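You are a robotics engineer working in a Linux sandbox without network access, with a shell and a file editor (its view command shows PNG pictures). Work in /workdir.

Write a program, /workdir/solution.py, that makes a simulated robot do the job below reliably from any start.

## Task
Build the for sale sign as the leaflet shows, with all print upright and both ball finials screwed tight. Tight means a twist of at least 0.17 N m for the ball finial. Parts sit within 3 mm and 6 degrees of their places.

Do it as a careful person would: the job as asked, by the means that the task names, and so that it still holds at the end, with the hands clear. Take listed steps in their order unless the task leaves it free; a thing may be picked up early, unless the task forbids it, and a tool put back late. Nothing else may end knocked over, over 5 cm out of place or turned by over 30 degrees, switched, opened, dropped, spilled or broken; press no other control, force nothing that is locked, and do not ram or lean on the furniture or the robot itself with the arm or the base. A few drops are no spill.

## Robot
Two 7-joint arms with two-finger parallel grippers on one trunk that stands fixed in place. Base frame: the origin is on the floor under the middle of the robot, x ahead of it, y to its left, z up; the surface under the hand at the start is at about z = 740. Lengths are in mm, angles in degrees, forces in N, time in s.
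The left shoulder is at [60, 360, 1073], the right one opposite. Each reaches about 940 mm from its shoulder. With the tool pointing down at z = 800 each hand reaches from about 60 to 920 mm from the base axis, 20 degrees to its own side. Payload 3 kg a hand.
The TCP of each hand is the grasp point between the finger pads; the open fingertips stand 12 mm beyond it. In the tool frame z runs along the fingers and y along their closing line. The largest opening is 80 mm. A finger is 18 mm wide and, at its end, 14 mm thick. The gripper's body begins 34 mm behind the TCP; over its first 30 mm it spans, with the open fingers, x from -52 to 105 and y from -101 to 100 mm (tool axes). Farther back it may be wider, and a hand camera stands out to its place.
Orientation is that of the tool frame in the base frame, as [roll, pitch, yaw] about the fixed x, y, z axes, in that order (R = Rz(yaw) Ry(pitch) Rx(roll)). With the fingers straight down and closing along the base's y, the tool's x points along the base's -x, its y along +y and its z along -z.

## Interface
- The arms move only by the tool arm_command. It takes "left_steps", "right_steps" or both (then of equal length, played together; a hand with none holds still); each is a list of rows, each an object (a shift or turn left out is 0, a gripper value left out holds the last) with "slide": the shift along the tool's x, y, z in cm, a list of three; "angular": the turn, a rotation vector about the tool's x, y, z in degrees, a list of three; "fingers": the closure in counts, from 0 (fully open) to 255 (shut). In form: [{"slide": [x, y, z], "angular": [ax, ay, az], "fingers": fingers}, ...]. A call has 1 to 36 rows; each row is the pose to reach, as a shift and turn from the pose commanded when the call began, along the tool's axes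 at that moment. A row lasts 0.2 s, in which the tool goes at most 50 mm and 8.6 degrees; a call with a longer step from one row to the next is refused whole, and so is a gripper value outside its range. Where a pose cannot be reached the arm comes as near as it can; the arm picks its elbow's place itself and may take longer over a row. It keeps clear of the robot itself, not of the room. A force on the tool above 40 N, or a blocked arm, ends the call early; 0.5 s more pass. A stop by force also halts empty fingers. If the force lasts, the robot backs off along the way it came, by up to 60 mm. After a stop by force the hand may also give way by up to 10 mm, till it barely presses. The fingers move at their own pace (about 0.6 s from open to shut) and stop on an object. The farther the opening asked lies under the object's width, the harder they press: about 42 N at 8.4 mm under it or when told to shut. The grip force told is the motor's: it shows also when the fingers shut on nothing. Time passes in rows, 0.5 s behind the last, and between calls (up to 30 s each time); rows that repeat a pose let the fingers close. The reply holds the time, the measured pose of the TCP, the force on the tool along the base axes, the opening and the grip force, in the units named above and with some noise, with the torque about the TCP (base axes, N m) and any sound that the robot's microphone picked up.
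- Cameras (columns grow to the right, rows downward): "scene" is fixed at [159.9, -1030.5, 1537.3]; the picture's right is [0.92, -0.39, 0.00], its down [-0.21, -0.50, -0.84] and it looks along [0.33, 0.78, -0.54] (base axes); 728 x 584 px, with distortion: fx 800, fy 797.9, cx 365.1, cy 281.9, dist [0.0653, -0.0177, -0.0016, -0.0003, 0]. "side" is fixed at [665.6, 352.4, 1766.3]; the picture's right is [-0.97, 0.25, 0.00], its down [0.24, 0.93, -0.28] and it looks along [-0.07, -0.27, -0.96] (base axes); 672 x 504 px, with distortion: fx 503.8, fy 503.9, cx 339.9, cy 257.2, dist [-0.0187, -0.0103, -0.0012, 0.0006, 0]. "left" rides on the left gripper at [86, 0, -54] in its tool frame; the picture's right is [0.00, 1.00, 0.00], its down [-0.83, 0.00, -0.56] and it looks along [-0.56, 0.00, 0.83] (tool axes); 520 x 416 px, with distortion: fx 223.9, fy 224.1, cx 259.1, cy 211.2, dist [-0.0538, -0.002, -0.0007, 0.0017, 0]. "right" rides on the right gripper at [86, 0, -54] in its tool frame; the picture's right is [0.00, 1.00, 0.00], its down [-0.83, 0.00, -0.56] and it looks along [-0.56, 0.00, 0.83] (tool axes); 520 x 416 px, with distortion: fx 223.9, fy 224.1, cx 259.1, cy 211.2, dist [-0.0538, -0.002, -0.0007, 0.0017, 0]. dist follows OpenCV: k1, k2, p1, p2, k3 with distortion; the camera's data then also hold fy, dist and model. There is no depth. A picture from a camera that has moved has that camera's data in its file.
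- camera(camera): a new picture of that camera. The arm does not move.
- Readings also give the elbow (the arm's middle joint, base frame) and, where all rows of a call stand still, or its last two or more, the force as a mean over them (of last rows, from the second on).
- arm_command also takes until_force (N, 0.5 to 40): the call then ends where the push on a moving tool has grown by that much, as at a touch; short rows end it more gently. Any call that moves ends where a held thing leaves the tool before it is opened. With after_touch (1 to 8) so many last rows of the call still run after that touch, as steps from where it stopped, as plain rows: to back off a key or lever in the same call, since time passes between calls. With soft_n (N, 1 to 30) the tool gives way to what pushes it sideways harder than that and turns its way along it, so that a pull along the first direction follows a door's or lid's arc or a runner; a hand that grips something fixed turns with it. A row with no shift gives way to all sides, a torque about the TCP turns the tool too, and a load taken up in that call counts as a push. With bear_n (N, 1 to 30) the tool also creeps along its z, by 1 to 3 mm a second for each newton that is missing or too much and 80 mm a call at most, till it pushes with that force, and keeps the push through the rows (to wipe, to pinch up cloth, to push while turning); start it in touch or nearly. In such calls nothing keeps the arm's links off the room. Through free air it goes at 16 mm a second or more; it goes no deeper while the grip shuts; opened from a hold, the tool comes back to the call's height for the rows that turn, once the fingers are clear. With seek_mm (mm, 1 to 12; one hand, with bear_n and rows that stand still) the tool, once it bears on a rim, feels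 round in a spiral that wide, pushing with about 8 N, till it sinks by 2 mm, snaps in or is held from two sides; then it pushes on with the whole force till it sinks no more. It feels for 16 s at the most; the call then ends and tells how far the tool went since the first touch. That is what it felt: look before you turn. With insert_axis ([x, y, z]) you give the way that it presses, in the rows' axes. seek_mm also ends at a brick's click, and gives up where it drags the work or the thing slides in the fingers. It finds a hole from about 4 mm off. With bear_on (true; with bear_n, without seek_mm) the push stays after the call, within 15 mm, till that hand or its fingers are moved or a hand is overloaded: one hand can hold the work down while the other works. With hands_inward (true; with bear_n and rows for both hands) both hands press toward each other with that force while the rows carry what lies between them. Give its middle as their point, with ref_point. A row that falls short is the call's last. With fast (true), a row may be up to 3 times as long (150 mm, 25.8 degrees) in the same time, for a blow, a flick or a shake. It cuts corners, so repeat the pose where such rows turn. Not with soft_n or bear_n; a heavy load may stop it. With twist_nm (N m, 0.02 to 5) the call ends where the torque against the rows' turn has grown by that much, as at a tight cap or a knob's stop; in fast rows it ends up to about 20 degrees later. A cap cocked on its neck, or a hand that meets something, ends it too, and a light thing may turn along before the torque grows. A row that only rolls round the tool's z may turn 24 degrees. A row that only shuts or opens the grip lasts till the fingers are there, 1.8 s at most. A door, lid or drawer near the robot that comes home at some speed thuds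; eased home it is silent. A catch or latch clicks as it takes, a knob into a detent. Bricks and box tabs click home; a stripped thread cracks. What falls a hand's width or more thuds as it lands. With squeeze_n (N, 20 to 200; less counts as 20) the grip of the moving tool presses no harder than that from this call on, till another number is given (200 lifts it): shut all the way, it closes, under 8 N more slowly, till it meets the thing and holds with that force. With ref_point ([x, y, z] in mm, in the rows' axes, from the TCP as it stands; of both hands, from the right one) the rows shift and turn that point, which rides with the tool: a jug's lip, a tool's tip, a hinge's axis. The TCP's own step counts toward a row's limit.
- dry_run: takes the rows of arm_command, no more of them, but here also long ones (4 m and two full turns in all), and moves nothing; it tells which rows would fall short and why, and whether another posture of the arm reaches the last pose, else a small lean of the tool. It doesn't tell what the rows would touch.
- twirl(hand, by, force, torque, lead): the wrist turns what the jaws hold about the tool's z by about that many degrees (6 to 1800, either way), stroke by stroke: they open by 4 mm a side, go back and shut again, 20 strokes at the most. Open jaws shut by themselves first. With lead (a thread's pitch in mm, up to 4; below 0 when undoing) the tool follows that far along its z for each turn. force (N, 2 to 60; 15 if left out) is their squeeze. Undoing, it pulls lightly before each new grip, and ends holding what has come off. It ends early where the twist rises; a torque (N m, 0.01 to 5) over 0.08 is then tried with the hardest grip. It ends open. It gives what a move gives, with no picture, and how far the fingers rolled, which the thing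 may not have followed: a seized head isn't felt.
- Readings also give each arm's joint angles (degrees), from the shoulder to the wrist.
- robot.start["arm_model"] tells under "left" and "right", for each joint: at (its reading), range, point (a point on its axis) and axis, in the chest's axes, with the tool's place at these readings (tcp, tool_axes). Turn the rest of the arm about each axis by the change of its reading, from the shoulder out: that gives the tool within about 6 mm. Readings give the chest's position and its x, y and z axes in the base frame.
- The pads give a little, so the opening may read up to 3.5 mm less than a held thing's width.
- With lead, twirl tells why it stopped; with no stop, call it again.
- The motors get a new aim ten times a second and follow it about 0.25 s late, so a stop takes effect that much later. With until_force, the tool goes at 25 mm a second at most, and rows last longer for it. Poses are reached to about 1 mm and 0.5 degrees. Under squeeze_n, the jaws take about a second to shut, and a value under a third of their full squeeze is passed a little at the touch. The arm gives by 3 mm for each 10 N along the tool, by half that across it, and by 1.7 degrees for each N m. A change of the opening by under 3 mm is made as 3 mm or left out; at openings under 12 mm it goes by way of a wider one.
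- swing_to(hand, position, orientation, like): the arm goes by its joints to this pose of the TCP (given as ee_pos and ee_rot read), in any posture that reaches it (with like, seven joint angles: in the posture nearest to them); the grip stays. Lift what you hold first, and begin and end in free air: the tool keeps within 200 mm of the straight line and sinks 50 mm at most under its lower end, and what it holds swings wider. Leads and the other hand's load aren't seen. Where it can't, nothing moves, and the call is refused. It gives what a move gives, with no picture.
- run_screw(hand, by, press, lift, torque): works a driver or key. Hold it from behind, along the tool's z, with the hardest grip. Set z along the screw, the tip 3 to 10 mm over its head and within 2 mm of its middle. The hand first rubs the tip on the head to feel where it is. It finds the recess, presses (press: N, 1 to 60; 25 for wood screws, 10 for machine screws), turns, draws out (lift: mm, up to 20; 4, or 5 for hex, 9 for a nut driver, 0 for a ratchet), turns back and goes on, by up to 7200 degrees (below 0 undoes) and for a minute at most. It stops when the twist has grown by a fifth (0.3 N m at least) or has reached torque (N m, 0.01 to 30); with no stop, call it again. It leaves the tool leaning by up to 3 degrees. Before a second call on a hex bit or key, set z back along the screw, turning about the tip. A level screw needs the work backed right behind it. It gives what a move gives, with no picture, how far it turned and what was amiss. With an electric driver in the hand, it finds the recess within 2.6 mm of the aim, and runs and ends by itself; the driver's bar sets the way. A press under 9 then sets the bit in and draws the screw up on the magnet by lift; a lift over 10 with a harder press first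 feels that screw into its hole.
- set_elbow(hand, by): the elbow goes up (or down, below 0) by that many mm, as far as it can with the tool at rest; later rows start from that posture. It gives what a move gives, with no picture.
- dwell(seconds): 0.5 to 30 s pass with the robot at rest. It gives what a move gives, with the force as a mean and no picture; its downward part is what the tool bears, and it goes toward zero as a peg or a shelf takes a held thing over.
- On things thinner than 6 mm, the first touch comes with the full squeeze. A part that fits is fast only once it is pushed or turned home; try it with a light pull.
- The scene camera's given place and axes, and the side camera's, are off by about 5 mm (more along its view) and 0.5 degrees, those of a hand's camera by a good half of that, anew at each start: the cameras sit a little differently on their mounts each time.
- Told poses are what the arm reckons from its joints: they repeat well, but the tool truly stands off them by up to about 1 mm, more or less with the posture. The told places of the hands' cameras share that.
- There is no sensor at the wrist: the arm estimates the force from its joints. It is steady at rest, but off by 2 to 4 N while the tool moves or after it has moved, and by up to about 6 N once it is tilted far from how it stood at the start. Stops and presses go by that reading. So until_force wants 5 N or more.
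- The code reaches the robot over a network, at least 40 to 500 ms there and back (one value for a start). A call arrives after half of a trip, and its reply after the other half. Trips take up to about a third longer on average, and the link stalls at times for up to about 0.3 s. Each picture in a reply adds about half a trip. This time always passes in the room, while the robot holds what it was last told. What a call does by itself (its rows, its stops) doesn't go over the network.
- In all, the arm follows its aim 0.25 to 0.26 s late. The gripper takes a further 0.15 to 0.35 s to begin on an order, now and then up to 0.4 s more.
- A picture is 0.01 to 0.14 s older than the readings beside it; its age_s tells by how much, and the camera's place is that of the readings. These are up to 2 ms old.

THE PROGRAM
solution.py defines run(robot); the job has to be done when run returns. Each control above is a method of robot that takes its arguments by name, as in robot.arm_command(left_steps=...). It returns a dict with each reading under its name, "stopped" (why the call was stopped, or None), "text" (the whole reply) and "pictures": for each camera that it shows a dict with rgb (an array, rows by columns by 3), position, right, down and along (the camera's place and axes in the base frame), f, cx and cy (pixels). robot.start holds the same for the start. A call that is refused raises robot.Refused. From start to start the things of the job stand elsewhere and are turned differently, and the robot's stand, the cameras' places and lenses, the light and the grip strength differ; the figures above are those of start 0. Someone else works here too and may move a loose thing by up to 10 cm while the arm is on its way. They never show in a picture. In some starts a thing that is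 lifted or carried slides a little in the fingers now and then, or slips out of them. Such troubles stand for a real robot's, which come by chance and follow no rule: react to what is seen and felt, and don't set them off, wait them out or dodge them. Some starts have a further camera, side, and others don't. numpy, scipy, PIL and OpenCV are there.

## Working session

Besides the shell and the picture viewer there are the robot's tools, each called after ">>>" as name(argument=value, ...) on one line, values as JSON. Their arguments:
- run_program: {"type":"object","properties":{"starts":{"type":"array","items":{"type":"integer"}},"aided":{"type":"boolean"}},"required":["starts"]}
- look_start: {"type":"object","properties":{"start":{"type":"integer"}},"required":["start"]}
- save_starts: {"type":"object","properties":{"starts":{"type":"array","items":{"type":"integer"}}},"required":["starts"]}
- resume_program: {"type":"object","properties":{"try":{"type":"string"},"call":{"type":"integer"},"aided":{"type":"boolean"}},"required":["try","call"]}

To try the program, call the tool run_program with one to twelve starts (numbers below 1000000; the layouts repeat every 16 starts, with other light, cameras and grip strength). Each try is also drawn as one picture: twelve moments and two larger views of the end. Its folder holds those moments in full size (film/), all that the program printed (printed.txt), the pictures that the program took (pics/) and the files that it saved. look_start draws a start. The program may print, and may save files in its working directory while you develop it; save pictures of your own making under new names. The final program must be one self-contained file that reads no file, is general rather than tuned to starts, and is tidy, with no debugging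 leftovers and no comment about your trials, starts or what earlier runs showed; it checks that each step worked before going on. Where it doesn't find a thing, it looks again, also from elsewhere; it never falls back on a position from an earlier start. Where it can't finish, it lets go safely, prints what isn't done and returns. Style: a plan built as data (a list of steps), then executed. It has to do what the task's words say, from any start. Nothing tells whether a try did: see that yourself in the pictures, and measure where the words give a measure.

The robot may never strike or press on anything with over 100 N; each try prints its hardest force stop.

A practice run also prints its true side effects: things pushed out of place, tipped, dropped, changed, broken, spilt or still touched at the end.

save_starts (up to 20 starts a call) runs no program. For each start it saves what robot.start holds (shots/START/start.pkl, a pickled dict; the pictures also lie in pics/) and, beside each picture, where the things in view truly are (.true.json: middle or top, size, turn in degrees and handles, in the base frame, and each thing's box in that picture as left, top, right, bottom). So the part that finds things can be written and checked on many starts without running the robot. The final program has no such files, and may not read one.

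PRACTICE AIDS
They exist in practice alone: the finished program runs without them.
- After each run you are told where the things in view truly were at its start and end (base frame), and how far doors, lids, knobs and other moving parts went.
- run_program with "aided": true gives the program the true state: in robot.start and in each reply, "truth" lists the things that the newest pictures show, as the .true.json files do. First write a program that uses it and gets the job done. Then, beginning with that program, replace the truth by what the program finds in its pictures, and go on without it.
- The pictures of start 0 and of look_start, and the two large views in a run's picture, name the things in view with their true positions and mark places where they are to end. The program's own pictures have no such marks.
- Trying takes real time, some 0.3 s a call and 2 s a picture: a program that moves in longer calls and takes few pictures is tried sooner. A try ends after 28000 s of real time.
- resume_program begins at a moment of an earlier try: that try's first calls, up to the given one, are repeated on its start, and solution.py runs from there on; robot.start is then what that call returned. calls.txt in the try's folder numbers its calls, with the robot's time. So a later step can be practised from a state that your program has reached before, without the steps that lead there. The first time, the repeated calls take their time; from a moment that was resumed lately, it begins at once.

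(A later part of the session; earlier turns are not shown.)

```bash
cd /workdir && cat src/d_planner.py | tail -n +401
```

```text
                later, twin = self.supposing(part, end)
                found.append((slide.cost + min(later.ease(twin) - 60, 0), cheapest(choices), slide))
        ways = [(gain + choice.cost + np.linalg.norm(slide.shift) / 40, choice, slide) for gain, choice, slide in found if gain < -3]
        return min(ways, key=lambda way: way[0])[1:] if ways else None

    # ---- changing the grip

    def open_sites(self, part, rests, keep_free=NO_BOXES):
        """Sites on the bare table where a part may be set down, resting in one of some ways."""
        kind = part.kind
        obstacles = np.concatenate([self.obstacles(part)[1:], keep_free])
        spots = np.array(list(itertools.product(range(400, 761, 30), range(-450, 451, 30), [TABLE])))
        room = clearance(pose(spots)[:, None] @ block((2, 2, 100)), obstacles, kind.size.max() / 2 + 80)
        for y in (0, np.clip(part.pose[1, 3], -300, 300)):
            spot = spots[(room - np.linalg.norm(spots[:, :2] - (540, y), axis=1) / 5).argmax()]
            room[np.linalg.norm(spots - spot, axis=1) < 100] = -np.inf
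            for rest in rests:
                for yaw in np.arange(0, 360 if rest[2, 2] < 0.9 else 360 / len(kind.turns), 45):
                    at = kind.resting(turn("z", yaw) @ rest, *spot[:2])
                    if clearance((at @ kind.boxes)[None], obstacles, 25.0)[0] > 20:
                        yield site_at(kind, at)

    def relays(self, part, starts, later, goal, keep_free=NO_BOXES, detour=np.inf):
        """Starts with moves to the table from which a second grip, among the things as they will be, leads to the goal.

        detour: the cost of a place from which no single grip does.
        """
        twin = later.things[self.things.index(part)]
        ends = later.choices(twin, [goal])
        rests = [np.eye(3)] * part.kind.stands + [turn("y", 90)] * part.kind.round
        for site in self.open_sites(part, rests, keep_free):
            rest = min((end.cost + way.cost for end, way in later.with_grips(twin, ends, site)), default=detour)
            if rest < np.inf:
                for start, way in self.with_grips(part, starts, site):
                    yield start, Move(REGRIP_COST + way.cost + rest, "table", way)

    def meeting(self, part, giver, taker):
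        """The move by which one hand brings a part to where the other takes it; or None."""
        middles = pose(MEETING, Rotation.random(1500, random_state=0).as_matrix()) @ inv(part.kind.centre)
        gives, takes = middles @ giver.grip, middles @ taker.grip
        away = np.sign(self.chains[taker.side].shoulder[1])
        cost = sum(4 * np.maximum(tools[:, 2, 2], 0) ** 2 + 3 * sense * tools[:, 1, 2] + 2 - tools[:, 0, 2]
                   for tools, sense in ((gives, -away), (takes, away))) + 6
        index = np.argsort(cost)[:90]
        cost, postures, balls = cost[index] / 3, [], []
        for side, tools in ((giver.side, gives[index]), (taker.side, takes[index])):
            strain, joints = self.arm_room(side, tools, [tools @ pose((0, 0, -STAND_OFF))], self.obstacles(part))
            near = self.chains[side].solve(tools, joints)[0]
            cost += strain
            postures.append((near, joints))
            balls.append(link_balls(self.chains[side], near))
        (one, radii), (other, _) = balls
        cost[(np.linalg.norm(one[:, :, None] - other[:, None], axis=-1) - radii[:, None] - radii).min((1, 2)) < 40] = np.inf
        cost += 10 * sum(alike(gives[index], failed) for failed in self.shunned)
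        best = cost.argmin()
        if cost[best] == np.inf:
            return None
        at, give, take = (poses[index[best]] for poses in (middles, gives, takes))
        back = take @ pose((0, 0, -STAND_OFF))
        taker = taker._replace(reach=Reach(0.0, at, take, back, back, postures[1][1][best]))
        return Move(REGRIP_COST + cost[best] + taker.cost, "hand", Reach(0.0, at, give, give, give, postures[0][0][best]), taker)

    def handovers(self, part, starts, goal):
        """Starts with moves to the other hand, from which the goal is reached in as few handovers as can be."""
        turns, grips = part.kind.turns[::3 if part.kind.round else 2], grips_of(part.kind)
        ends = [end._replace(grip=spin @ end.grip) for end in self.choices(part, [goal], varied=True) for spin in turns]
        spare = [i for i in shortlist(27 * grips.bearing + grips.zone, grips.cost, 1) if grips.bearing[i] % 100 // 2 % 3 == 0]
        for _ in range(3):
            pairs = []
            for start in unlike(starts, 50):
                takers = [end for end in ends if end.side != start.side]
                extra = crowding(room_between(start, takers)) if takers else []
                pairs += [(start, taker) for taker in
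                          unlike([end._replace(cost=end.cost + more) for end, more in zip(takers, extra) if more < np.inf], 3)]
            pairs.sort(key=lambda pair: pair[0].cost + pair[1].cost)
            found = list(itertools.islice(((start, move) for start, taker in pairs[:60]
                                           if (move := self.meeting(part, start, taker))), 6))
            if found or not ends:
                return found
            feeders = []
            for side in self.chains:
                mids = [Choice(grips.cost[i], other_side(side), grips.tools[i], grips.width[i], None) for i in spare]
                rest = np.min([np.full(len(mids), np.inf)] + [end.cost + crowding(room_between(end, mids))
                                                              for end in unlike([e for e in ends if e.side == side], 12)], 0)
                feeders += [mid._replace(cost=mid.cost + REGRIP_COST + more) for mid, more in zip(mids, rest) if more < np.inf]
            ends = feeders
        return []

    def regrips(self, part, starts, goal):
        found = list(self.relays(part, starts, self, goal))
        return found if found and part.name == "finial" else found + self.handovers(part, starts, goal)

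    # ---- whole ways

    def route(self, part, goal):
        """The best grip with which to take a part that has to go to a goal; or None."""
        found = self.choices(part, [site_of(part), goal])
        if not found or cheapest(found).cost > REGRIP_COST + 10:
            starts = self.choices(part, [site_of(part)], varied=True)
            found += [start._replace(cost=start.cost + move.cost) for start, move in self.regrips(part, starts, goal)]
        return cheapest(found)

    def onward(self, part, held, goal):
        """The next move for a part that an arm holds; or None."""
        found = [Move(way.cost, "seat", way) for _, way in self.with_grips(part, [held], goal, -1.5)]
        if not found or found[0].cost > REGRIP_COST + 25:
            found += [move for _, move in self.regrips(part, [held], goal)]
        return cheapest(found)

    def put_away(self, part, held):
        """A move that lays a held part on the table in any way; or None."""
        rests = [turn("x", 90), turn("x", -90), turn("y", 90), turn("y", -90)] + [np.eye(3), turn("x", 180)] * (not part.kind.tip)
        return cheapest(Move(way.cost + (site.poses[0] @ part.kind.centre)[2, 3] - TABLE, "table", way)
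                        for site in self.open_sites(part, rests) for _, way in self.with_grips(part, [held], site, -1.5))

    def upright_reach(self, part, at, height):
        """Side and way for a hand that comes straight down on a part, with room to turn round its axis."""
        tools = at @ pose((0, 0, height), pointing(np.arange(0, 360, 15.0)))
        found = []
        for side, chain in self.chains.items():
            hovers = moved(tools, (0, 0, 45))
            strain, perches, joints = self.from_above(side, tools, hovers, self.obstacles(part))
            cost = strain + self.stretch(side, tools) + ((joints[:, 6] - (chain.low[6] + chain.high[6]) / 2) / 60) ** 2
            i = cost.argmin()
            found.append((side, Reach(cost[i], at, tools[i], hovers[i], perches[i], joints[i])))
        return min(found, key=lambda way: way[1].cost)

    # ---- places to look from

    def lookouts(self, side, points, distance, dip, blinds, busy=NO_BOXES, facing=None):
        """Ways for a hand to places from which its camera sees some points, the best first; each well apart from the others.

        It should look from about a distance and dip, and if asked along a line. blinds hide the view. busy: the other arm.
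        """
        grid = itertools.product(range(0, 360, 15), (-25, -12, 0, 12, 25), range(0, 360, 45), (0.85, 1.0, 1.25, 1.55))
        yaw, steeper, roll, farther = np.array(list(grid), float).T
        sights = pointing(yaw, 90 - dip - steeper)
        eyes = points.mean(0) - sights[..., 2] * distance * farther[:, None]
        rots = sights @ turn("z", roll) @ turn("y", 25)
        tools = pose(eyes - rots @ LENS, rots)
        cost = self.stretch(side, tools) + (steeper / 15) ** 2 + 6 * abs(farther - 0.95) + 2 * (1 + rots[:, 2, 2]) ** 2
        if facing is not None:
            cost += (np.degrees(np.arccos(abs(sights[..., 2] @ facing).clip(0, 1))) / 28) ** 2
        live = np.nonzero((cost < 20) & (rots[:, 2, 2] < 0.3))[0]
        hovers = tools.copy()
        hovers[:, 2, 3] = np.maximum(tools[:, 2, 3], TRANSIT - 50)
        obstacles = np.concatenate([self.obstacles(), busy])
        for part in (0.0, 0.35, 0.7, 1.0):
            on_the_way = tools[live] + part * (self.perches(side, hovers[live]) - tools[live])
            live = live[clearance(on_the_way[:, None] @ hand_boxes(80), obstacles, 30.0) > 28]
        unseen = hidden(eyes[live, None], points, blinds).mean(1)
        cost[live] += np.where(unseen < 0.65, 12 * unseen, np.inf)
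        live = live[shortlist(yaw[live], cost[live], 25)]
        strain, perches, joints = self.from_above(side, tools[live], hovers[live], obstacles)
        cost = cost[live] + strain + 10 * sum(alike(tools[live], failed) for failed in self.shunned)
        while cost.min(initial=np.inf) < 40:
            i = cost.argmin()
            yield Reach(cost[i], None, tools[live[i]], hovers[live[i]], perches[i], joints[i])
            cost[sights[live, :, 2] @ sights[live[i], :, 2] > np.cos(np.radians(40))] = np.inf

    # ---- looking ahead

    def ahead(self, at, count, left=None):
        """The table as it will be with the base at this pose, once the first steps of the plan are done."""
        later = Planner(self.chains, [copy.copy(thing) for thing in self.things], self.clutter, self.shunned)
        shift_along(later.things, later.base, at)
        for step in pending(self.things):
            if isinstance(step, Fit) and PLAN.index(step) < count:
                part = next(twin for thing, twin in zip(self.things, later.things)
                            if twin.name == step.part and not twin.fitted and thing is not left)
                part.pose, part.fitted, part.steps = at @ pose(step.seat), True, (step,)
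        return later

    def sweep(self, goal):
        return np.array([between(self.base.pose, goal, part) for part in np.linspace(0, 1, 7)]) @ self.base.kind.boxes[0]

    def outlook(self, part, at):
        """The table as it will be when a part has its turn, with the base at this pose, and the part's seat."""
        step = [step for step in pending(self.things) if isinstance(step, Fit) and step.part == part.name][-1]
        later = self.ahead(at, PLAN.index(step), part)
        return later, later.seat(step)

    def loose(self):
        return [thing for thing in self.things if thing.name in LOOSE and not thing.fitted and thing.pose is not None]

    def hemmed_in(self, at):
        """The loose parts that will be hard to get at when their turn comes, with the base at this pose."""
        laters = [(part, self.outlook(part, at)[0]) for part in self.loose()]
        return [part for part, later in laters if later.ease(later.things[self.things.index(part)]) > AWKWARD]

    def hauls(self, goal):
        """Ways for both hands, each on a rod, to slide the base to a pose; or None."""
        path = np.array([between(self.base.pose, goal, part) for part in np.linspace(0, 1, 4)])
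        yaws, leans = np.array(list(itertools.product(range(0, 360, 15), (0, -20, -40, 20)))).T
        obstacles, pairs = self.obstacles(*self.sign()), []
        for rods in (RODS, RODS[::-1]):
            found = []
            for (side, chain), x in zip(self.chains.items(), rods):
                tools = path[:, None] @ pose((x, 40, 160), pointing(yaws, leans))
                hovers = moved(tools[0], (0, 0, 60))
                cost, perches, joints = self.from_above(side, tools[0], hovers, obstacles)
                pulls = unit(np.diff(tools[..., :3, 3], axis=0))
                slippery = 10 * (1 - (pulls * tools[1:, :, :3, 1]).sum(-1) ** 2).mean(0) + abs(leans) / 40
                hands, postures = tools[:, :, None] @ hand_boxes(40), [joints]
                for tool, hand in zip(tools, hands):
                    now, strain = chain.solve(tool, postures[-1])
                    blocked = (clearance(hand, obstacles) < 5) | (abs(now - postures[-1]).max(1) > 50)
                    cost = np.where(blocked, np.inf, np.maximum(cost, strain + self.stretch(side, tool)))
                    postures.append(now)
                found.append([(Reach(cost[i] + slippery[i], goal, tools[0, i], hovers[i], perches[i], joints[i]),
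                               hands[0, i], link_balls(chain, np.array(postures)[:, i]))
                              for i in np.argsort(cost + slippery)[:40] if cost[i] < 15])
            pairs += itertools.product(*found)
        for (left, hand, (a, radii)), (right, other, (b, _)) in sorted(pairs, key=lambda pair: pair[0][0].cost + pair[1][0].cost):
            links = np.linalg.norm(a[:, :, None] - b[:, None], axis=-1) - radii[:, None] - radii
            if links.min() > 50 and clearance(hand[None], other, 50.0)[0] > 40:
                return dict(zip(self.chains, (left, right)))
        return None


class Siting:
    """Finds the nearest place for the base at which the arms reach every seat."""

    def __init__(self, planner):
        self.planner = planner
        self.loose = planner.loose()
        fixed = [thing for thing in planner.things if thing not in self.loose]
        self.fixed = Planner(planner.chains, fixed, planner.clutter).obstacles(*planner.sign())[1:]
        self.bare = planner.ahead(planner.base.pose, 0)
        for thing, twin in zip(planner.things, self.bare.things):
            twin.pose = twin.pose if thing in fixed else None
        self.tries = {count: self.worth_trying(count) for count, step in enumerate(PLAN) if isinstance(step, Fit)}
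        self.tests = [functools.partial(self.seating, count) for count in range(len(PLAN))]
        for part in self.loose:
            if self.bare.ease(part) > AWKWARD:
                self.tests.append(functools.partial(self.taking, part, self.worth_taking(part)))

    def worth_trying(self, count):
        """Arms and grips for a step; the cost of each includes that of getting the part into the grip."""
        step, now = PLAN[count], self.planner
        later = now.ahead(now.base.pose, count)
        part = later.spare(step.part)[0]
        sign, grips = Planner(now.chains, later.sign()), grips_of(part.kind)
        index = shortlist(grips.bearing, grips.cost + sign.hand_room(part, grips, sign.seat(step))[0].min(1), 1)
        price = 12.0 if part.holder and step.part != "strip" else 0.0
        regripped = [Choice(grips.cost[i] + price, side, grips.tools[i], grips.width[i], None)
                     for side in now.chains for i in index]
        direct = later.choices(part, [site_of(part)]) if price else []
        return [[choice._replace(cost=choice.cost - choice.reach.cost) for choice in direct], regripped]

    def worth_taking(self, part):
        """Choices and sites with which a loose part could be taken if the base and the posts were gone."""
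        free = self.bare.ahead(moved(self.bare.base.pose, (0, 0, -500)), 2)
        return [(free.choices(part, [site], grips), site, price)
                for grips, site, price in ((grips_of(part.kind), site_of(part), 0.0), (*askew(part), 5.0))]

    def taking(self, part, tries, at):
        """The cost of taking a hemmed-in part before or after the posts are up."""
        laters = [self.bare.ahead(at, count) for count in (0, 2)]
        return min([100.0] + [price + way.cost for later in laters for choices, site, price in tries
                              for _, way in later.with_grips(part, choices, site)])

    def seating(self, count, at):
        """The cost of a step of the plan."""
        step, later = PLAN[count], self.bare.ahead(at, count)
        if isinstance(step, Screw):
            return 2 * later.upright_reach(None, at @ pose(step.seat), 21)[1].cost
        part, cost = later.spare(step.part)[0], np.inf
        for choices in self.tries[count]:
            if choices and cost > 8 + cheapest(choices).cost:
                cost = min([cost] + [choice.cost + way.cost for choice, way in later.with_grips(part, choices, later.seat(step))])
        return cost

    def burden(self, at, limit):
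        """How awkward the job is with the base at a pose; inf from the limit on."""
        total = 0.0
        for index, test in enumerate(self.tests):
            total += max(0.0, test(at) - 8)
            if total >= limit:
                self.tests.insert(0, self.tests.pop(index))
                return np.inf
        return total

    def best(self):
        """The pose for the base."""
        start = self.planner.base.pose
        best, least = start, min(self.burden(start, 200.0), 200.0)
        moves = np.array(list(itertools.product(range(-240, 61, 30), range(-180, 181, 30), range(-90, 91, 15))), float)
        parts = np.linspace(0, 1, 7)[1:, None, None] * moves
        shifts = start[:3, 3] + parts * (1, 1, 0)
        paths = pose(shifts, turn("z", parts[..., 2]) @ start[:3, :3]).swapaxes(0, 1)
        sweeps = paths @ self.planner.base.kind.boxes[0]
        price = 35 + np.hypot(moves[:, 0], moves[:, 1]) / 15 + abs(moves[:, 2]) / 6
        for part in self.loose:
            price += 10 * (clearance(sweeps, part.boxes(), 20.0) < 15)
        price[clearance(sweeps, self.fixed, 15.0) < 12] = np.inf
        for index in np.argsort(price)[:500]:
            if price[index] >= least:
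                break
            cost = price[index] + self.burden(paths[index, -1], least - price[index])
            if cost < least and self.planner.hauls(paths[index, -1]):
                best, least = paths[index, -1], cost
        return best
```

```bash
cd /workdir && cat src/g_arm.py; head -330 src/h_builder.py
```

```text
# ---------------------------------------------------------------- the arms

THREAD = 1.25           # mm a turn


def counts(opening):
    return int(round(255 * (1 - opening / 80)))


def line(start, end, step=40.0):
    """Poses from start to end, no more than step apart."""
    length, angle = apart(start, end)
    rows = int(max(length / step, angle / min(8, step))) + 1
    return [between(start, end, row / rows) for row in range(1, rows + 1)]


class Arm:
    """One arm with its last readings. `aim` is the pose that it was told to hold."""

    def __init__(self, robot, side):
        self.robot, self.side, self.chain = robot, side, Chain(robot.start, side)
        self.width = None       # of the part in its fingers
        self.note(robot.start)

    def note(self, reply, path=None):
        """Takes in the reply to a move along a path; tells whether the hand got to its end."""
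        rot = Rotation.from_euler("xyz", reply[self.side + "_ee_rot"], degrees=True)
        self.at, self.stopped = pose(reply[self.side + "_ee_pos"], rot.as_matrix()), reply["stopped"]
        self.joints, self.opening = np.array(reply[self.side + "_joint angles"]), reply[self.side + "_opening"]
        arrived = bool(path) and not self.stopped and max(apart(path[-1], self.at)) < 4
        if path and "on the row's line" in reply["text"]:
            passed = np.array([at for a, b in zip([self.aim] + path, path) for at in [a] + line(a, b, 0.2)])
            self.aim = passed[np.linalg.norm(passed[:, :3, 3] - self.at[:3, 3], axis=1).argmin()]
        else:
            self.aim = path[-1] if arrived else self.at
        if self.width and ("left the tool" in reply["text"] or not self.pinches(self.width)):
            self.width = None
            raise Trouble(f"the part has slipped out of the {self.side} hand")
        return arrived

    def pinches(self, width):
        return max(width - 3.6, 1.5) < self.opening < width + 2

    def rows(self, path, opening=None):
        fingers = {} if opening is None else {"fingers": counts(opening)}
        return [{"slide": (step[:3, 3] / 10).round(4).tolist(), "angular": rotvec(step[:3, :3]).round(4).tolist(), **fingers}
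                for step in inv(self.aim) @ np.array(path)]

    def follow(self, path, opening=None, **options):
        """Moves along the poses; tells whether it got to the last."""
        return all(self.note(self.robot.arm_command(**{self.side + "_steps": self.rows(piece, opening)}, **options), piece)
                   for piece in (path[first:first + 36] for first in range(0, len(path), 36)))

    def go(self, target, step=40.0, **options):
        return self.follow(line(self.aim, target, step), **options)

    def lift(self, height, step=40.0, **options):
        return self.go(moved(self.aim, height * UP), step, **options)

    def ease_to(self, target):
        """Goes to a pose among the things, gently enough to stop at a touch."""
        if not self.go(target, until_force=14):
            raise Trouble(f"the {self.side} hand is stopped on its way")

    def land(self, target, run_up=6.0):
        """Comes down on a pose exactly, allowing for what the arm stands off its aim on such a way."""
        aim = target
        for _ in range(3):
            above = moved(aim, run_up * UP)
            if not self.follow(line(self.aim, above, 5) + line(above, aim, 2), until_force=8):
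                return
            error = target @ inv(self.at)
            if np.linalg.norm((target - self.at)[:2, 3]) < 0.3 and apart(target, self.at)[1] < 0.2:
                return
            aim = error @ aim

    def seek(self):
        """Feels round for a hole under the held part."""
        rows = self.rows([self.aim] * 2)
        self.note(self.robot.arm_command(**{self.side + "_steps": rows}, bear_n=8, seek_mm=2.5,
                                         insert_axis=(-self.aim[2, :3]).tolist()))

    def twirl(self, by, torque):
        """Screws down what lies between the fingers; tells whether its twist has risen to a torque."""
        reply = self.robot.twirl(hand=self.side, by=by, force=20, torque=torque, lead=THREAD)
        self.note(reply)
        return "rose to the torque" in reply["text"]

    def wring(self, start):
        """Gives a screwed-down part a last brisk stroke from a pose. The pads slip on it before the thread takes harm."""
        self.go(start, opening=45)
        self.follow([self.aim], 0, squeeze_n=30)
        self.follow([self.aim @ flat(0, 0, 0, angle) for angle in (23, 46, 69, 92)])
        self.follow([self.aim], 45, squeeze_n=200)

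    def grip(self, opening):
        self.width = None
        self.follow([self.aim], opening)

    def swing(self, target, joints=None, splits=3):
        """Goes to a pose high above the table by the joints, if need be in several stages."""
        joints = self.chain.solve(target[None])[0][0] if joints is None else joints
        angles = Rotation.from_matrix(target[:3, :3]).as_euler("xyz", degrees=True)
        try:
            return self.note(self.robot.swing_to(hand=self.side, position=target[:3, 3].tolist(),
                                                 orientation=angles.tolist(), like=joints.tolist()), [target])
        except self.robot.Refused:
            half = (self.joints + joints) / 2
            stage = self.chain.frames(half)[3]
            stage[2, 3] = max(stage[2, 3], TRANSIT)
            return splits > 0 and self.swing(stage, half, splits - 1) and self.swing(target, joints, splits - 1)

    def draw_back(self):
        """Goes straight toward its own side for a stretch; tells whether it got anywhere."""
        start, way = self.at, (np.array(self.own(420, 400, 0)) - self.at[:3, 3]) * (1, 1, 0)
        self.go(moved(self.aim, unit(way) * min(np.linalg.norm(way), 220)))
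        return apart(start, self.at)[0] > 20

    def hand(self):
        return self.at @ hand_boxes(self.opening)

    def boxes(self):
        return np.concatenate([self.hand(), link_boxes(self.chain, self.joints)])

    def own(self, x, y, z):
        """A place on this arm's side of the table."""
        return x, y * np.sign(self.chain.shoulder[1]), z


def together(arms, paths, opening=None, **options):
    """Moves both arms at once along paths of equal length; tells whether they got to the ends."""
    reply = arms[0].robot.arm_command(**{arm.side + "_steps": arm.rows(path, opening) for arm, path in zip(arms, paths)}, **options)
    return all([arm.note(reply, path) for arm, path in zip(arms, paths)])


# ---------------------------------------------------------------- getting about and looking

PARK = (330, 600, TRANSIT)
ASIDE = (470, 360, TRANSIT)
# Poses for looking over the table, for the left arm: x, y, z, yaw and lean.
SURVEY = [(440, 420, 1110, 0, 0), (660, 430, 1110, 0, 0), (660, 170, 1110, 0, 0), (440, 100, 1110, 0, 0),
          (720, 110, 1100, 180, -25), (770, 380, 1100, 180, -25)]
SECOND_SURVEY = [(480, 300, 1080, 0, -30), (540, 20, 1080, 0, -30), (620, 60, 1080, 180, -10), (830, 240, 1090, 180, -35),
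                 (620, 440, 1080, 180, -10)]


def points_of(kind, at):
    return carry(at @ kind.boxes[0], np.vstack([CORNERS, CORNERS / 2]))


class Crew:
    """The two arms, with what they hold and what they know. Takes them about and has them look."""

    def __init__(self, robot):
        self.robot, self.arms = robot, {side: Arm(robot, side) for side in ("left", "right")}
        self.scene = Scene({side: inv(arm.at) @ told_pose(robot.start["pictures"][side]) for side, arm in self.arms.items()})
        self.planner = Planner({side: arm.chain for side, arm in self.arms.items()}, self.scene.things)
        self.tones = {}                 # how the table last looked to each camera
        self.lost = {}                  # the parts that have to be looked for, and where each was last
        self.held = self.hold = None    # the part in a hand, and the Choice with which it is held

    def holding(self):
        """The arm that holds a part; the part's pose is brought up to date."""
        if self.held:
            arm = self.arms[self.hold.side]
            self.held.pose = arm.at @ inv(self.hold.grip)
            return arm

    def lose(self, part):
        self.lost[part], part.pose, part.fitted, part.steps = part.pose, None, False, ()
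        if part is self.held:
            self.held = self.hold = None

    def widest(self, part, tool, openings):
        """The first of these openings at which the fingers touch nothing."""
        gaps = clearance(tool @ hand_boxes(np.minimum(openings, 80))[:, :6], self.planner.obstacles(part)[1:])
        return min(80, next((opening for opening, gap in zip(openings, gaps) if gap > 2), openings[-1]))

    def let_go(self):
        arm, part, width = self.holding(), self.held, self.hold.width
        self.held = self.hold = None
        arm.grip(self.widest(part, arm.at, width + np.array([14, 9, FINGER_ROOM])))
        arm.lift(50, until_force=20)

    # ---- getting about

    def rise(self, arm):
        """Takes a hand straight up out of the work."""
        if arm.aim[2, 3] > TRANSIT - 25:
            return
        other, way = self.arms[other_side(arm.side)], pose(np.linspace(0, TRANSIT - arm.at[2, 3], 6)[:, None, None] * UP) @ arm.boxes()
        if other.at[2, 3] > arm.at[2, 3] and not other.width and clearance(way, other.boxes(), 30.0).min() < 25:
            self.park(other)
        load = self.held.boxes() if arm is self.holding() else NO_BOXES
        height = max(self.planner.sky() - bounds(np.concatenate([arm.hand(), load]))[0][:, 2].min(), 0)
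        hover = moved(arm.aim, height * UP)
        if len(load):
            snug = clearance(load[None], self.planner.obstacles(self.held)[1:])[0] < 0
            if not arm.lift(height if snug else min(height, 25), until_force=15):
                part = self.held
                self.let_go()
                self.lose(part)
                raise Trouble(f"the {part.name} is caught")
        arm.follow(line(arm.aim, hover) + line(hover, self.planner.perches(arm.side, hover[None])[0]))

    def park(self, arm):
        """Takes an arm to its own side, with a part no farther than the table goes; tells whether it got there."""
        home = pose(arm.own(*(ASIDE if arm.width else PARK)), pointing(arm.own(0, 45, 0)[1]))
        if apart(arm.at, home)[0] < 20:
            return True
        self.rise(arm)
        return arm.swing(home) or arm.draw_back() and arm.swing(home)

    def use(self, side):
        """One arm, with the other out of its way."""
        arm, other = self.arms[side], self.arms[other_side(side)]
        if not (self.park(other) or self.park(arm) and self.park(other)):
            raise Hitch("the arms are in each other's way")
        return arm

    def travel(self, arm, reach):
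        self.rise(arm)
        if not (arm.swing(reach.perch, reach.joints) or self.park(arm) and arm.swing(reach.perch, reach.joints)):
            self.planner.shunned.append(reach.tool)
            raise Hitch(f"the {arm.side} arm cannot swing to its place")

    # ---- looking

    def look(self, arm):
        self.holding()
        picture = self.robot.camera(camera=arm.side)["pictures"][arm.side]
        blinds = np.concatenate([arm.hand()[:6], [arm.at @ PALM], self.arms[other_side(arm.side)].boxes()])
        view = View(picture, arm.side, arm.at, self.scene.mounts, blinds, self.scene.boxes(), self.tones.get(arm.side))
        self.tones[arm.side] = view.table_tone
        compare(self, arm, blinds)  #DEV
        return view

    def free_sides(self):
        return [side for side in ("right", "left") if not self.held or side != self.hold.side]

    def tour(self, stations):
        """Views from high over the table."""
        views = []
        for side in self.free_sides():
            arm = self.use(side)
            self.rise(arm)
            arm.grip(80)
            views += [self.look(arm) for x, y, z, yaw, lean in stations if arm.swing(pose(arm.own(x, y, z), pointing(yaw, lean)))]
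        return views

    def visit(self, arm, lookout):
        """Takes an open hand to a lookout; tells whether it got there."""
        self.rise(arm)
        if arm.opening < 75:
            arm.grip(80)
        return arm.swing(lookout.perch, lookout.joints) and arm.follow(line(arm.aim, lookout.hover) + line(lookout.hover, lookout.tool, 25))

    def circle(self, points, distance, *seen, sides=None):
        """Views of some points from above and from several sides. The things `seen` are those looked at."""
        blinds = self.scene.boxes(*seen)
        plans = [(side, list(itertools.islice(self.planner.lookouts(side, points, distance, 55, blinds), 3)))
                 for side in sides or self.free_sides()]
        views = []
        for side, lookouts in sorted(plans, key=lambda plan: sum(lookout.cost - 40 for lookout in plan[1])):
            if len(views) < 3:
                views += [self.look(self.arms[side]) for lookout in lookouts if self.visit(self.use(side), lookout)]
        return views

    def close_views(self, part, at):
        return self.circle(points_of(part.kind, at), 170 + part.kind.size.max() / 3, part)

    def survey(self):
        """Finds all things, and how the cameras sit on the hands."""
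        scene = self.scene
        for stations in (SURVEY, SURVEY + SECOND_SURVEY, SURVEY + SECOND_SURVEY):
            for thing in scene.things:
                thing.pose = None
            views, missing = self.tour(stations), ["base"]
            if "base" not in scene.survey(views, "base", "leaflet"):
                for side in self.arms:
                    views += self.circle(points_of(scene.base.kind, scene.base.pose), 380, scene.base, sides=[side])
                missing = scene.survey(views, "rack", "stand", *LOOSE) if scene.calibrate(views) else missing
            log('SURVEY missing',missing,{k:(m[:3,3].round(1),rotvec(m[:3,:3]).round(2).tolist()) for k,m in scene.mounts.items()})  #DEV
            if not missing:
                self.planner.clutter = clutter_in(views, scene.boxes())
                scene.note_backdrops(views)
                return
        raise Lost("not found: " + ", ".join(missing))

    def measure(self, part, rough):
        """Takes a close look at a part that is about at a pose; tells whether it is there."""
        scene, views = self.scene, self.close_views(part, rough)
        for step, seat in scene.seats(part):
            if misfit(part.kind, rough, seat)[0] < 25:
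                if scene.seated(part, [view for view in views if scene.anchor(view, seat @ part.kind.boxes)], seat):
                    part.pose, part.fitted, part.steps = seat, True, (step,)
                    return True
        last = self.lost.get(part, rough)
        part.pose = scene.identify(part, views, rough, last) if views else None
        if part.pose is None:
            return False
        if part.holder and not np.less(misfit(part.kind, part.pose, last), (8, 10)).all():
            part.holder = None
        return True

    def expect(self, part, rough):
        """Finds a part again that has just been moved to about a pose."""
        if not self.measure(part, rough):
            part.pose = rough
            self.lose(part)
            raise Trouble(f"the {part.name} has not stayed where it was put")

    def take_stock(self):
        """Looks over the table anew, and hunts for the parts that are not where they were."""
        scene, views = self.scene, []
        for stations in (SURVEY, SECOND_SURVEY, SURVEY):
            views = views[-12:] + self.tour(stations)
            missing = [holder for holder in scene.named("base", "rack", "stand")
                       if not scene.follow(holder, views) and len(scene.group(holder)) > 1]
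            for part in scene.parts():
                if part is not self.held and not scene.shows(part, views) and not scene.shows(part, self.close_views(part, part.pose)):
                    self.lose(part)
            for part, last in list(self.lost.items()):
                below = [seat for _, seat in scene.seats(part) if np.linalg.norm((seat - last)[:2, 3]) < 70]
                if any(self.measure(part, rough) for rough in below + scene.traces(part, views, last)):
                    del self.lost[part]
            missing += self.lost
            if not missing:
                return
        raise Lost("not found: " + ", ".join(thing.name for thing in missing))

    def watch(self, later, dip):
        """Has the free hand watch the held part, which is going to move to a pose. Returns the arms that see it."""
        arm, part = self.holding(), self.held
        observer = self.arms[other_side(arm.side)]
        there = later @ self.hold.grip
        postures = arm.chain.solve(there[None], arm.joints[None])[0][0], arm.joints
        busy = np.concatenate([link_boxes(arm.chain, joints) for joints in postures]
                              + [between(there, moved(arm.at, 60 * UP), share) @ hand_boxes(60) for share in (0, 0.3, 0.6, 1)])
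        points = points_of(part.kind, part.pose @ pose((0, 0, -8), np.diag((1, 1, min(1, 70 / part.kind.size[2])))))
        blinds = np.concatenate([self.scene.boxes(part, *self.scene.named("rod")), arm.boxes()])
        for distance in 150 + part.kind.size.max() / 2.5, 330:
            lookouts = self.planner.lookouts(observer.side, points, distance, dip + distance // 300 * 15, blinds, busy, arm.at[:3, 1])
            for lookout in itertools.islice(lookouts, 4):
                log('   lookout',round(lookout.cost,1),carry(inv(arm.at),carry(lookout.tool,LENS)))  #DEV
                if self.visit(observer, lookout):
                    return [observer, arm]
        self.park(observer)
        return [arm]

    def gauge(self, watchers, at_sign=False):
        """Measures how the held part sits between the fingers."""
        arm, part, before = self.holding(), self.held, self.hold.grip
        views = [self.look(watcher) for watcher in watchers]
        if at_sign and not self.scene.align(views, part.boxes()):
            self.planner.shunned += [watcher.at for watcher in watchers]
            raise Trouble("the sign is not where it was")
        match = self.scene.in_hand(part, views, arm.at, self.hold.width)
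        if match.score() < SEEN:
            self.planner.shunned += [watcher.at for watcher in watchers]
            raise Trouble(f"the {part.name} is not seen between the fingers")
        d = inv(arm.at) @ match.pose @ self.hold.grip  #DEV
        log('   gauge',d[:3,3],rotvec(d[:3,:3]),'s',round(match.score(),2),round(match.agreement,2),round(match.support,2))  #DEV
        part.pose, self.hold = match.pose, self.hold._replace(grip=inv(match.pose) @ arm.at)
        if max(apart(before, self.hold.grip)) > 7:
            raise Hitch(f"the {part.name} has slid between the fingers")

    def confirm(self, part, place, views):
        """Makes sure that a part sits at a place of the sign; if the views leave a doubt, by a close look."""
        scene = self.scene
        part.pose = scene.base.pose @ place
        if scene.seated(part, views, part.pose):
            return True
        views = [view for view in self.close_views(part, part.pose) if scene.anchor(view, part.boxes())]
        return scene.seated(part, views, part.pose)


# ---------------------------------------------------------------- doing the work

SNUG, TIGHT = 0.12, 0.18    # N m
MOST_TROUBLES = 8       # in one step of the plan
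MOST_MOVES = 24
# Where to try for a hole, off the place at which it is seen: along the part, across it, and its two ends across in opposite ways.
NUDGES = [(0, 0, 0), (0, 0, 0), (0, 0.7, 0), (0, -0.7, 0), (0.7, 0, 0), (-0.7, 0, 0), (0, 0, 0.65), (0, 0, -0.65),
          (0.6, 0.7, 0), (-0.6, -0.7, 0), (0.6, -0.7, 0), (-0.6, 0.7, 0), (0, 1.3, 0), (0, -1.3, 0), (1.4, 0, 0), (-1.4, 0, 0)]


def nudges(kind):
    return [flat(x, y, 0, 0 if kind.round else min(np.degrees(2 * ends / kind.size[0]), 2)) for x, y, ends in NUDGES]


class Builder(Crew):
    """Carries out the plan, looking before and after each move of a part."""

    def __init__(self, robot):
        super().__init__(robot)
        self.site = None        # where the base still has to go
        self.awkward = []       # parts that are to be set within easy reach as soon as that can be done

    # ---- picking and placing

    def take(self, part, choice):
        """Picks a part up."""
        arm, reach = self.use(choice.side), choice.reach
        log('TAKE',part.name,choice.side,round(choice.cost),'w',choice.width,choice.grip[:3,3],'z',choice.grip[:3,2],'tilt',round(np.degrees(np.arccos(-reach.tool[2,2].clip(-1,1)))))  #DEV
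        self.travel(arm, reach)
        self.planner.shunned.append(reach.tool)
        way = unit(UP - reach.tool[2, 1] * reach.tool[:3, 1])
        above = moved(reach.tool, 60 * way)
        arm.grip(self.widest(part, above, [80, 60, 40, choice.width + 8]))
        views = [self.look(arm)]
        arm.go(max(reach.hover, moved(above, 20 * UP), key=lambda at: at[2, 3]))
        arm.ease_to(above)
        shift = self.scene.sighted(part, views + [self.look(arm)], reach.tool)
        if shift is None:
            self.lose(part)
            raise Trouble(f"the {part.name} is not where it was")
        tool = shift @ reach.tool
        arm.grip(self.widest(part, tool, choice.width + np.array([24, 16, 10, FINGER_ROOM])))
        arm.ease_to(moved(tool, 20 * way))
        skimming = np.ptp(carry(inv(tool) @ part.boxes()[0], CORNERS)[:, 2]) < 9
        arm.go(moved(tool, -3 * skimming * way), 3, until_force=6 if skimming else 8)
        grasped = (arm.at - tool)[:3, 3] @ way < 2.5
        if grasped:
            arm.grip(0)
            grasped = arm.pinches(choice.width)
        if not grasped:
            arm.grip(self.widest(part, tool, choice.width + np.array([16, 10, FINGER_ROOM])))
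            arm.go(moved(arm.aim, 40 * way), until_force=20)
            self.lose(part)
            raise Trouble(f"the fingers have missed the {part.name}")
        self.planner.shunned.pop()
        arm.width, part.holder = choice.width, None
        self.held, self.hold = part, choice._replace(cost=0.0, grip=choice.grip @ pose((inv(tool) @ arm.at)[:3, 3] * (1, 0, 1)))
        self.rise(arm)

    def present(self, reach, height):
        """Brings the held part to a height over its place, with the other hand watching. Returns the arms that see it."""
        arm = self.use(self.hold.side)
        self.travel(arm, reach)
        over = moved(reach.part, height * UP) @ self.hold.grip
        high, later = max(moved(reach.hover, 25 * UP), over, key=lambda at: at[2, 3]), reach.tool @ inv(self.hold.grip)
        arm.go(high)
        if not arm.go(over, until_force=10):
            arm.lift(25)
        watchers = self.watch(later, 30)
        if watchers == [arm]:
            arm.go(moved(high, 30 * UP), until_force=10)
            watchers = self.watch(later, 20)
        return watchers

    def set_down(self, reach):
        """Sets the held part on the table."""
        part, arm = self.held, self.holding()
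        self.gauge(self.present(reach, 25))
        arm.ease_to(moved(reach.part, 10 * UP) @ self.hold.grip)
        arm.lift(-16, 2, until_force=5)
        self.let_go()
        self.expect(part, reach.part)

    def hand_over(self, reach, choice):
        """Gives the held part to the other hand."""
        part, giver, taker = self.held, self.use(self.hold.side), self.arms[choice.side]
```

```bash
cd /workdir && tail -n +331 src/h_builder.py
```

```text
        self.travel(giver, reach)
        self.gauge(self.watch(reach.part, 15))
        tool = part.pose @ choice.grip
        if room_between(self.hold, [choice])[0] < 0.5 or apart(tool, choice.reach.tool)[1] > 15:
            return
        back = tool @ pose((0, 0, -STAND_OFF))
        self.travel(taker, choice.reach._replace(perch=back, tool=reach.tool))
        self.planner.shunned.append(reach.tool)
        taker.grip(min(choice.width + 14, 80))
        taker.go(tool @ pose((0, 0, -70)), 20)
        grasped = taker.go(tool, until_force=8)
        if grasped:
            taker.grip(0)
        if not (grasped and taker.pinches(choice.width)):
            taker.grip(min(choice.width + 14, 80))
            taker.go(back, 15)
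            raise Trouble(f"the {taker.side} hand has missed the {part.name}")
        self.planner.shunned.pop()
        width, self.hold, taker.width = self.hold.width, choice._replace(cost=0.0), choice.width
        giver.grip(min(width + 14, 80))
        giver.go(giver.aim @ pose((0, 0, -60)), until_force=14)
        giver.go(giver.aim @ pose((0, 0, 60 - STAND_OFF)), 20)
        taker.follow([taker.aim])

    def above(self, place, height):
        """The tool's pose at which the held part is at some height over a place of the sign."""
        return moved(self.scene.base.pose @ place, height * UP) @ self.hold.grip

    def headroom(self, place, step):
        """How far above its place the hand has to let go of the held part."""
        site = Site((self.scene.base.pose @ place)[None], np.zeros(1), step.slide)
        for _, reach in self.planner.with_grips(self.held, [self.hold], site, -1.5):
            return (reach.tool - self.above(place, 0))[2, 3]
        raise Hitch(f"the hand cannot take the {step.part} to its seat")

    def enter(self, place, step, watchers):
        """Gets the foot of the held part into the mouth of its seat; tells whether that worked."""
        arm, part = self.holding(), self.held

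        def inside():
            foot = carry(inv(self.scene.base.pose @ place) @ part.pose, frame(*part.kind.size[:2], 0))
            log('   poke',nudge[:2,3],round(yaw_of(nudge),1),'foot',foot.mean(0)-(0,0,step.depth),round(foot[:,2].max()-step.depth,1))  #DEV
            return foot[:, 2].max() < step.depth - 1.6
        for nudge in nudges(part.kind):
            self.headroom(place, step)
            arm.land(self.above(place @ nudge, step.depth + 2.5))
            arm.lift(-7.5, 1.2, until_force=5)
            self.holding()
            if step.feel and not inside():
                arm.seek()
            self.gauge(watchers, True)
            if inside():
                return True
            poked = arm.at
            caught = not arm.lift(7, 2, until_force=12)
            if caught:
                return arm.go(poked, 2)
        return False

    def sink(self, place, step):
        """Lowers the held part from the mouth as far as the hand can follow; tells whether that worked."""
        arm, height = self.holding(), self.headroom(place, step)
        end = self.above(place, height)[2, 3]
        for nudge in nudges(self.held.kind)[1:9]:
            if arm.at[2, 3] < end + 12 or arm.lift(end + 8 - arm.at[2, 3], until_force=7):
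                arm.lift(end - arm.at[2, 3] - 3 * (height < 0.1), 2, until_force=6)
            left = arm.at[2, 3] - end
            log('   sink','left',round(left,1),'height',round(height,1))  #DEV
            if left < 2.2:
                return True
            if step.feel:
                arm.seek()
            else:
                arm.go(self.above(place @ nudge, height + left + 1.5), 1.5, until_force=10)
        return False

    def insert(self, reach, step):
        """Puts the held part into its seat and lets go of it."""
        part, arm, place = self.held, self.holding(), inv(self.scene.base.pose) @ reach.part
        watchers = self.present(reach, step.depth + 14)
        self.gauge(watchers, True)
        self.headroom(place, step)
        arm.ease_to(self.above(place, step.depth + 7))
        self.gauge(watchers, True)
        if not (self.enter(place, step, watchers) and self.sink(place, step)):
            self.planner.shunned.append(reach.tool)
            raise Trouble(f"the {part.name} does not go in")
        self.let_go()
        part.pose = self.scene.base.pose @ place
        views = [self.look(watcher) for watcher in watchers]
        self.scene.align(views, part.boxes())
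        self.park(watchers[0])
        if not self.confirm(part, place, views):
            self.lose(part)
            raise Trouble(f"the {part.name} does not sit in its seat")
        part.fitted, part.steps = True, (step,)

    # ---- getting at parts that cannot be picked as they lie

    def pull(self, choice, shift):
        """Pinches what lies between the widely opened fingers, slides it and lets go."""
        arm, reach, opening = self.use(choice.side), choice.reach, choice.width + FINGER_ROOM
        log('PULL',shift)  #DEV
        self.travel(arm, reach)
        arm.go(reach.hover, opening=opening)
        arm.ease_to(moved(reach.tool, 20 * UP))
        if arm.go(reach.tool, 3, until_force=8):
            arm.grip(0)
            arm.go(moved(reach.tool, shift), 6, until_force=12)
            arm.grip(opening)
        arm.lift(30, 10)

    def fetch(self, part, choice, shift):
        """Slides a lying round part nearer."""
        self.pull(choice, shift)
        self.expect(part, moved(part.pose, shift))

    def tow(self, part, choice, shift):
        """Slides the rack or the stand nearer in which a part is kept."""
        self.pull(choice, shift)
        shift_along(self.scene.things, part.holder, moved(part.holder.pose, shift))
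        self.take_stock()

    def touch_down(self, arm, choice, tool):
        """Brings the fingertips down till they touch what lies under a pose; tells whether they do so about there."""
        self.planner.shunned.append(choice.reach.tool)
        arm.go(choice.reach.hover, opening=choice.width + FINGER_ROOM)
        arm.ease_to(moved(tool, 12 * UP))
        return not arm.lift(-20, 1.5, until_force=5.5) and arm.at[2, 3] < tool[2, 3] + 7

    def drag(self, part, choice, slide):
        """Slides a lying part by bearing on it with the fingertips."""
        arm, start = self.use(choice.side), choice.reach.tool
        motion = slid(part, slide.shift * (1, 1, 0), slide.angle) @ inv(part.pose)
        log('DRAG',part.name,choice.side,round(choice.cost),part.middle(),slide.shift,round(slide.angle),'tilt',round(np.degrees(np.arccos(-start[2,2].clip(-1,1)))))  #DEV
        self.travel(arm, choice.reach)
        if self.touch_down(arm, choice, start):
            arm.follow([arm.aim] * 2 + line(arm.aim, motion @ arm.aim, 3), bear_n=8, insert_axis=(-arm.aim[2, :3]).tolist())
        short = (motion @ start - arm.at)[:3, 3] * (1, 1, 0)
        arm.lift(30, 10)
        self.expect(part, slid(part, slide.shift - short, slide.angle))

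    def tip_up(self, board, wall, choice):
        """Stands a flat board up against a side of the base."""
        arm, base = self.use(choice.side), self.scene.base
        log('TIP',choice.side,round(choice.cost))  #DEV
        self.travel(arm, choice.reach)
        arm.go(choice.reach.hover, opening=80)
        wall, rot = inv(base.pose) @ wall, choice.reach.tool[:3, :3]
        if not self.scene.align([self.look(arm)], board.boxes()):
            raise Trouble("the base is not where it was")
        wall = base.pose @ wall
        path = pose(tipping(board, wall)[:, :3, 3], rot)
        if self.touch_down(arm, choice, path[0]):
            path[:, 2, 3] += arm.at[2, 3] + 0.6 - path[0, 2, 3]
            arm.follow(line(arm.aim, path[1], 4) + list(path[2:]))
        arm.lift(8, 2)
        arm.lift(30, 10)
        upright = spun(90 * wall[:3, 1]) @ board.pose[:3, :3]
        self.expect(board, board.kind.resting(upright, *(path[-1, :2, 3] + 14 * wall[:2, 0])))

    def coax(self, part):
        """Does one thing toward getting a part where it can be picked, if anything can be done; tells whether it did."""
        planner = self.planner
        means = [(planner.fetch, self.fetch), (planner.wall_by, self.tip_up), (planner.drag, self.drag)]
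        if part.holder:
            means = [(planner.tow, self.tow)] if planner.ease(part) > AWKWARD else []
        for plan, act in means:
            if way := plan(part):
                act(part, *way)
                return True
        return False

    # ---- making room

    def clear(self, part):
        """Brings an awkward part nearer or to the open table, if it can be got at now; tells whether it did."""
        planner = self.planner
        at, keep_free = (planner.base.pose, NO_BOXES) if self.site is None else (self.site, planner.sweep(self.site))
        bearable = AWKWARD if self.site is None and planner.spare("post") else 3 * AWKWARD
        starts = [start for start in planner.choices(part, [site_of(part)]) if start.reach.cost < bearable]
        ways = list(planner.relays(part, starts, *planner.outlook(part, at), keep_free, 2 * REGRIP_COST)) if starts else []
        if ways:
            start, move = min(ways, key=lambda way: way[0].cost + way[1].cost)
            self.take(part, start)
            self.set_down(move.reach)
            self.awkward.remove(part)
            return True
        pull = planner.fetch(part)
        if pull and pull[0].cost < 30:
            self.fetch(part, *pull)
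            return True
        return self.site is None and not planner.spare("post") and planner.ease(part) == np.inf and self.coax(part)

    def haul(self):
        """Slides the base to its site by the two rods."""
        base, arms, hauls = self.scene.base, list(self.arms.values()), self.planner.hauls(self.site)
        if not hauls:
            self.site = None
            return
        log('HAUL')  #DEV
        for arm in arms:
            self.park(arm)
        for arm in arms:
            self.travel(arm, hauls[arm.side])
        grips = [inv(base.pose) @ hauls[arm.side].tool for arm in arms]
        if not self.scene.align([self.look(arm) for arm in arms], base.boxes()):
            raise Trouble("the base is not where it was")
        start, shares = base.pose, np.linspace(0, 1, 37)[1:]
        together(arms, [[between(arm.aim, hauls[arm.side].hover, share) for share in shares[3::4]] for arm in arms], 40)
        if together(arms, [[between(arm.aim, start @ grip, share) for share in shares[2::3]] for arm, grip in zip(arms, grips)]):
            for arm in arms:
                arm.grip(0)
        for stage in shares.reshape(-1, 4):
            if not all(arm.pinches(8) for arm in arms):
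                break
            together(arms, [[between(start, self.site, share) @ grip for share in stage] for grip in grips])
            at = between(*(arm.at @ inv(grip) for arm, grip in zip(arms, grips)), 0.5)
            shift_along(self.scene.things, base, flat(*at[:2, 3], TABLE, yaw_of(at)))
        for arm in arms:
            arm.grip(40)
        together(arms, [[moved(arm.aim, 150 * share * UP) for share in shares[3::4]] for arm in arms])
        if not self.scene.follow(base, self.circle(points_of(base.kind, base.pose), 380, *self.planner.sign())):
            raise Trouble("the base is not where it was slid")
        if np.less(apart(base.pose, self.site), (10, 4)).all():
            self.site = None

    def review(self):
        """Notes which loose parts lie in the base's way or will be hemmed in."""
        planner = self.planner
        self.awkward = planner.hemmed_in(planner.base.pose if self.site is None else self.site)
        if self.site is not None:
            self.awkward += [part for part in planner.loose() if part not in self.awkward
                             and clearance(part.boxes()[None], planner.sweep(self.site), 20.0)[0] < 15]
        log('AWKWARD',[p.name for p in self.awkward])  #DEV

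    def make_room(self, step):
        """Does one thing that makes room for the steps to come, if any is due; tells whether it did."""
        if self.held:
            if self.held.name == step.part and self.site is None:
                return False
            self.put_away()
            return True
        self.awkward = [part for part in self.awkward if not part.fitted and (part.name != step.part or self.site is not None)]
        if any(self.clear(part) for part in list(self.awkward)):
            return True
        if self.site is not None:
            self.haul()
            return True
        return False

    def put_away(self):
        move = self.planner.put_away(self.held, self.hold)
        if not move:
            raise Lost(f"there is no place for the {self.held.name}")
        self.set_down(move.reach)

    # ---- the steps of the plan

    def fit(self, step):
        """Takes a part one stage nearer to its seat."""
        planner, seat = self.planner, self.planner.seat(step)
        if not self.held:
            routes = [(part, choice) for part in planner.spare(step.part) if (choice := planner.route(part, seat))]
            if routes:
                return self.take(*min(routes, key=lambda route: route[1].cost))
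            if any(self.coax(part) for part in planner.spare(step.part)):
                return
            self.lose(planner.spare(step.part)[0])
            raise Trouble(f"no arm has a way to bring the {step.part}")
        self.holding()
        move = planner.onward(self.held, self.hold, seat)
        log('MOVE',move and (move.goal,round(move.cost),round(np.degrees(np.arccos(-move.reach.tool[2,2].clip(-1,1)))),move.taker and (move.taker.grip[:3,3],move.taker.grip[:3,2],move.taker.width)))  #DEV
        if not move:
            self.put_away()
        elif move.goal == "seat":
            self.insert(move.reach, step)
        elif move.goal == "hand":
            self.hand_over(move.reach, move.taker)
        else:
            self.set_down(move.reach)

    def screw(self, step):
        """Turns a finial down its rod till it is tight."""
        part = next(thing for thing in self.scene.things if PLAN[PLAN.index(step) - 1] in thing.steps)
        side, reach = self.planner.upright_reach(part, part.pose, 14)
        arm, set_on = self.use(side), part.pose
        self.travel(arm, reach)
        arm.go(reach.hover, opening=45)
        arm.ease_to(reach.tool)
        snug = any(arm.twirl(1800, SNUG) for _ in range(6) if arm.at[2, 3] > reach.tool[2, 3] - 14)
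        log('   screwed',snug,(arm.at-reach.tool)[:3,3])  #DEV
        if snug:
            if not any(arm.twirl(120, TIGHT) for _ in range(3)):
                print(f"The fingers slip on the {part.name} before its twist is felt to reach {TIGHT} N m.")
            for _ in range(2):
                arm.wring(pose(arm.at[:3, 3], reach.tool[:3, :3]))
        arm.grip(45)
        arm.lift(45, 10)
        if not (snug and self.confirm(part, pose(step.seat), [])):
            part.pose = set_on
            raise Trouble(f"the {part.name} does not go down its rod")
        part.steps += (step,)

    def inspect(self):
        """Looks the finished sign over; a part that has not stayed in its seat is to be fitted anew."""
        base = self.scene.base
        views = self.circle(carry(base.pose, frame(300, 100, 60)), 330, *self.planner.sign())
        views = [view for view in views if self.scene.anchor(view, base.boxes())]
        for part in self.scene.parts():
            if not self.confirm(part, inv(base.pose) @ part.pose, views):
                self.lose(part)
        if self.lost:
            raise Trouble("a part has not stayed in its seat")

    def advance(self, step):
        if step is None:
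            self.inspect()
        elif isinstance(step, Screw):
            self.screw(step)
        elif not self.make_room(step):
            self.fit(step)

    def recover(self):
        """Gets the hands out of the work after a surprise, and learns anew how things stand."""
        for _ in range(3):
            try:
                arm = self.holding()
                if arm and not arm.width:
                    self.lose(self.held)
                for arm in sorted(self.arms.values(), key=lambda arm: bool(arm.width)):
                    self.park(arm)
                self.take_stock()
                return self.review()
            except Trouble as trouble:
                log('TROUBLE again',trouble)  #DEV
        raise Lost("the table cannot be looked over")

    def build(self):
        """Works through the plan, and last of all looks the sign over."""
        self.survey()
        site = Siting(self.planner).best()
        self.site = None if site is self.scene.base.pose else site
        log('SITE',(site-self.scene.base.pose)[:2,3],wrapped(yaw_of(site)-yaw_of(self.scene.base.pose)))  #DEV
        self.review()
        moves, troubles, reason = Counter(), Counter(), "a step makes no headway"
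        while True:
            step = next(iter(pending(self.scene.things)), None)
            moves[step] += 1
            try:
                self.advance(step)
                if step is None:
                    return
            except Hitch as hitch:
                log('HITCH',hitch)  #DEV
                reason = hitch
            except Trouble as trouble:
                log('TROUBLE',trouble)  #DEV
                reason = trouble
                troubles[step] += 1
                self.recover()
            if troubles[step] > MOST_TROUBLES or moves[step] > MOST_MOVES:
                raise Lost(str(reason))

    def finish(self):
        """Lays down what is still held and takes the hands away."""
        for _ in range(4):
            with contextlib.suppress(Trouble, Lost):
                if self.held and self.holding().width:
                    self.put_away()
        for arm in self.arms.values():
            with contextlib.suppress(Trouble):
                self.park(arm)


def run(robot):
    robot = Spy(robot)  #DEV
    builder = Builder(robot)
    robot.builder = builder  #DEV
    try:
        builder.build()
    except (Trouble, Lost) as reason:
        left = [f"{type(step).__name__.lower()} {step.part}" for step in pending(builder.scene.things)]
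        print(f"Stopped: {reason}. Not done: {', '.join(left) or 'the last check'}.")
    builder.finish()
```

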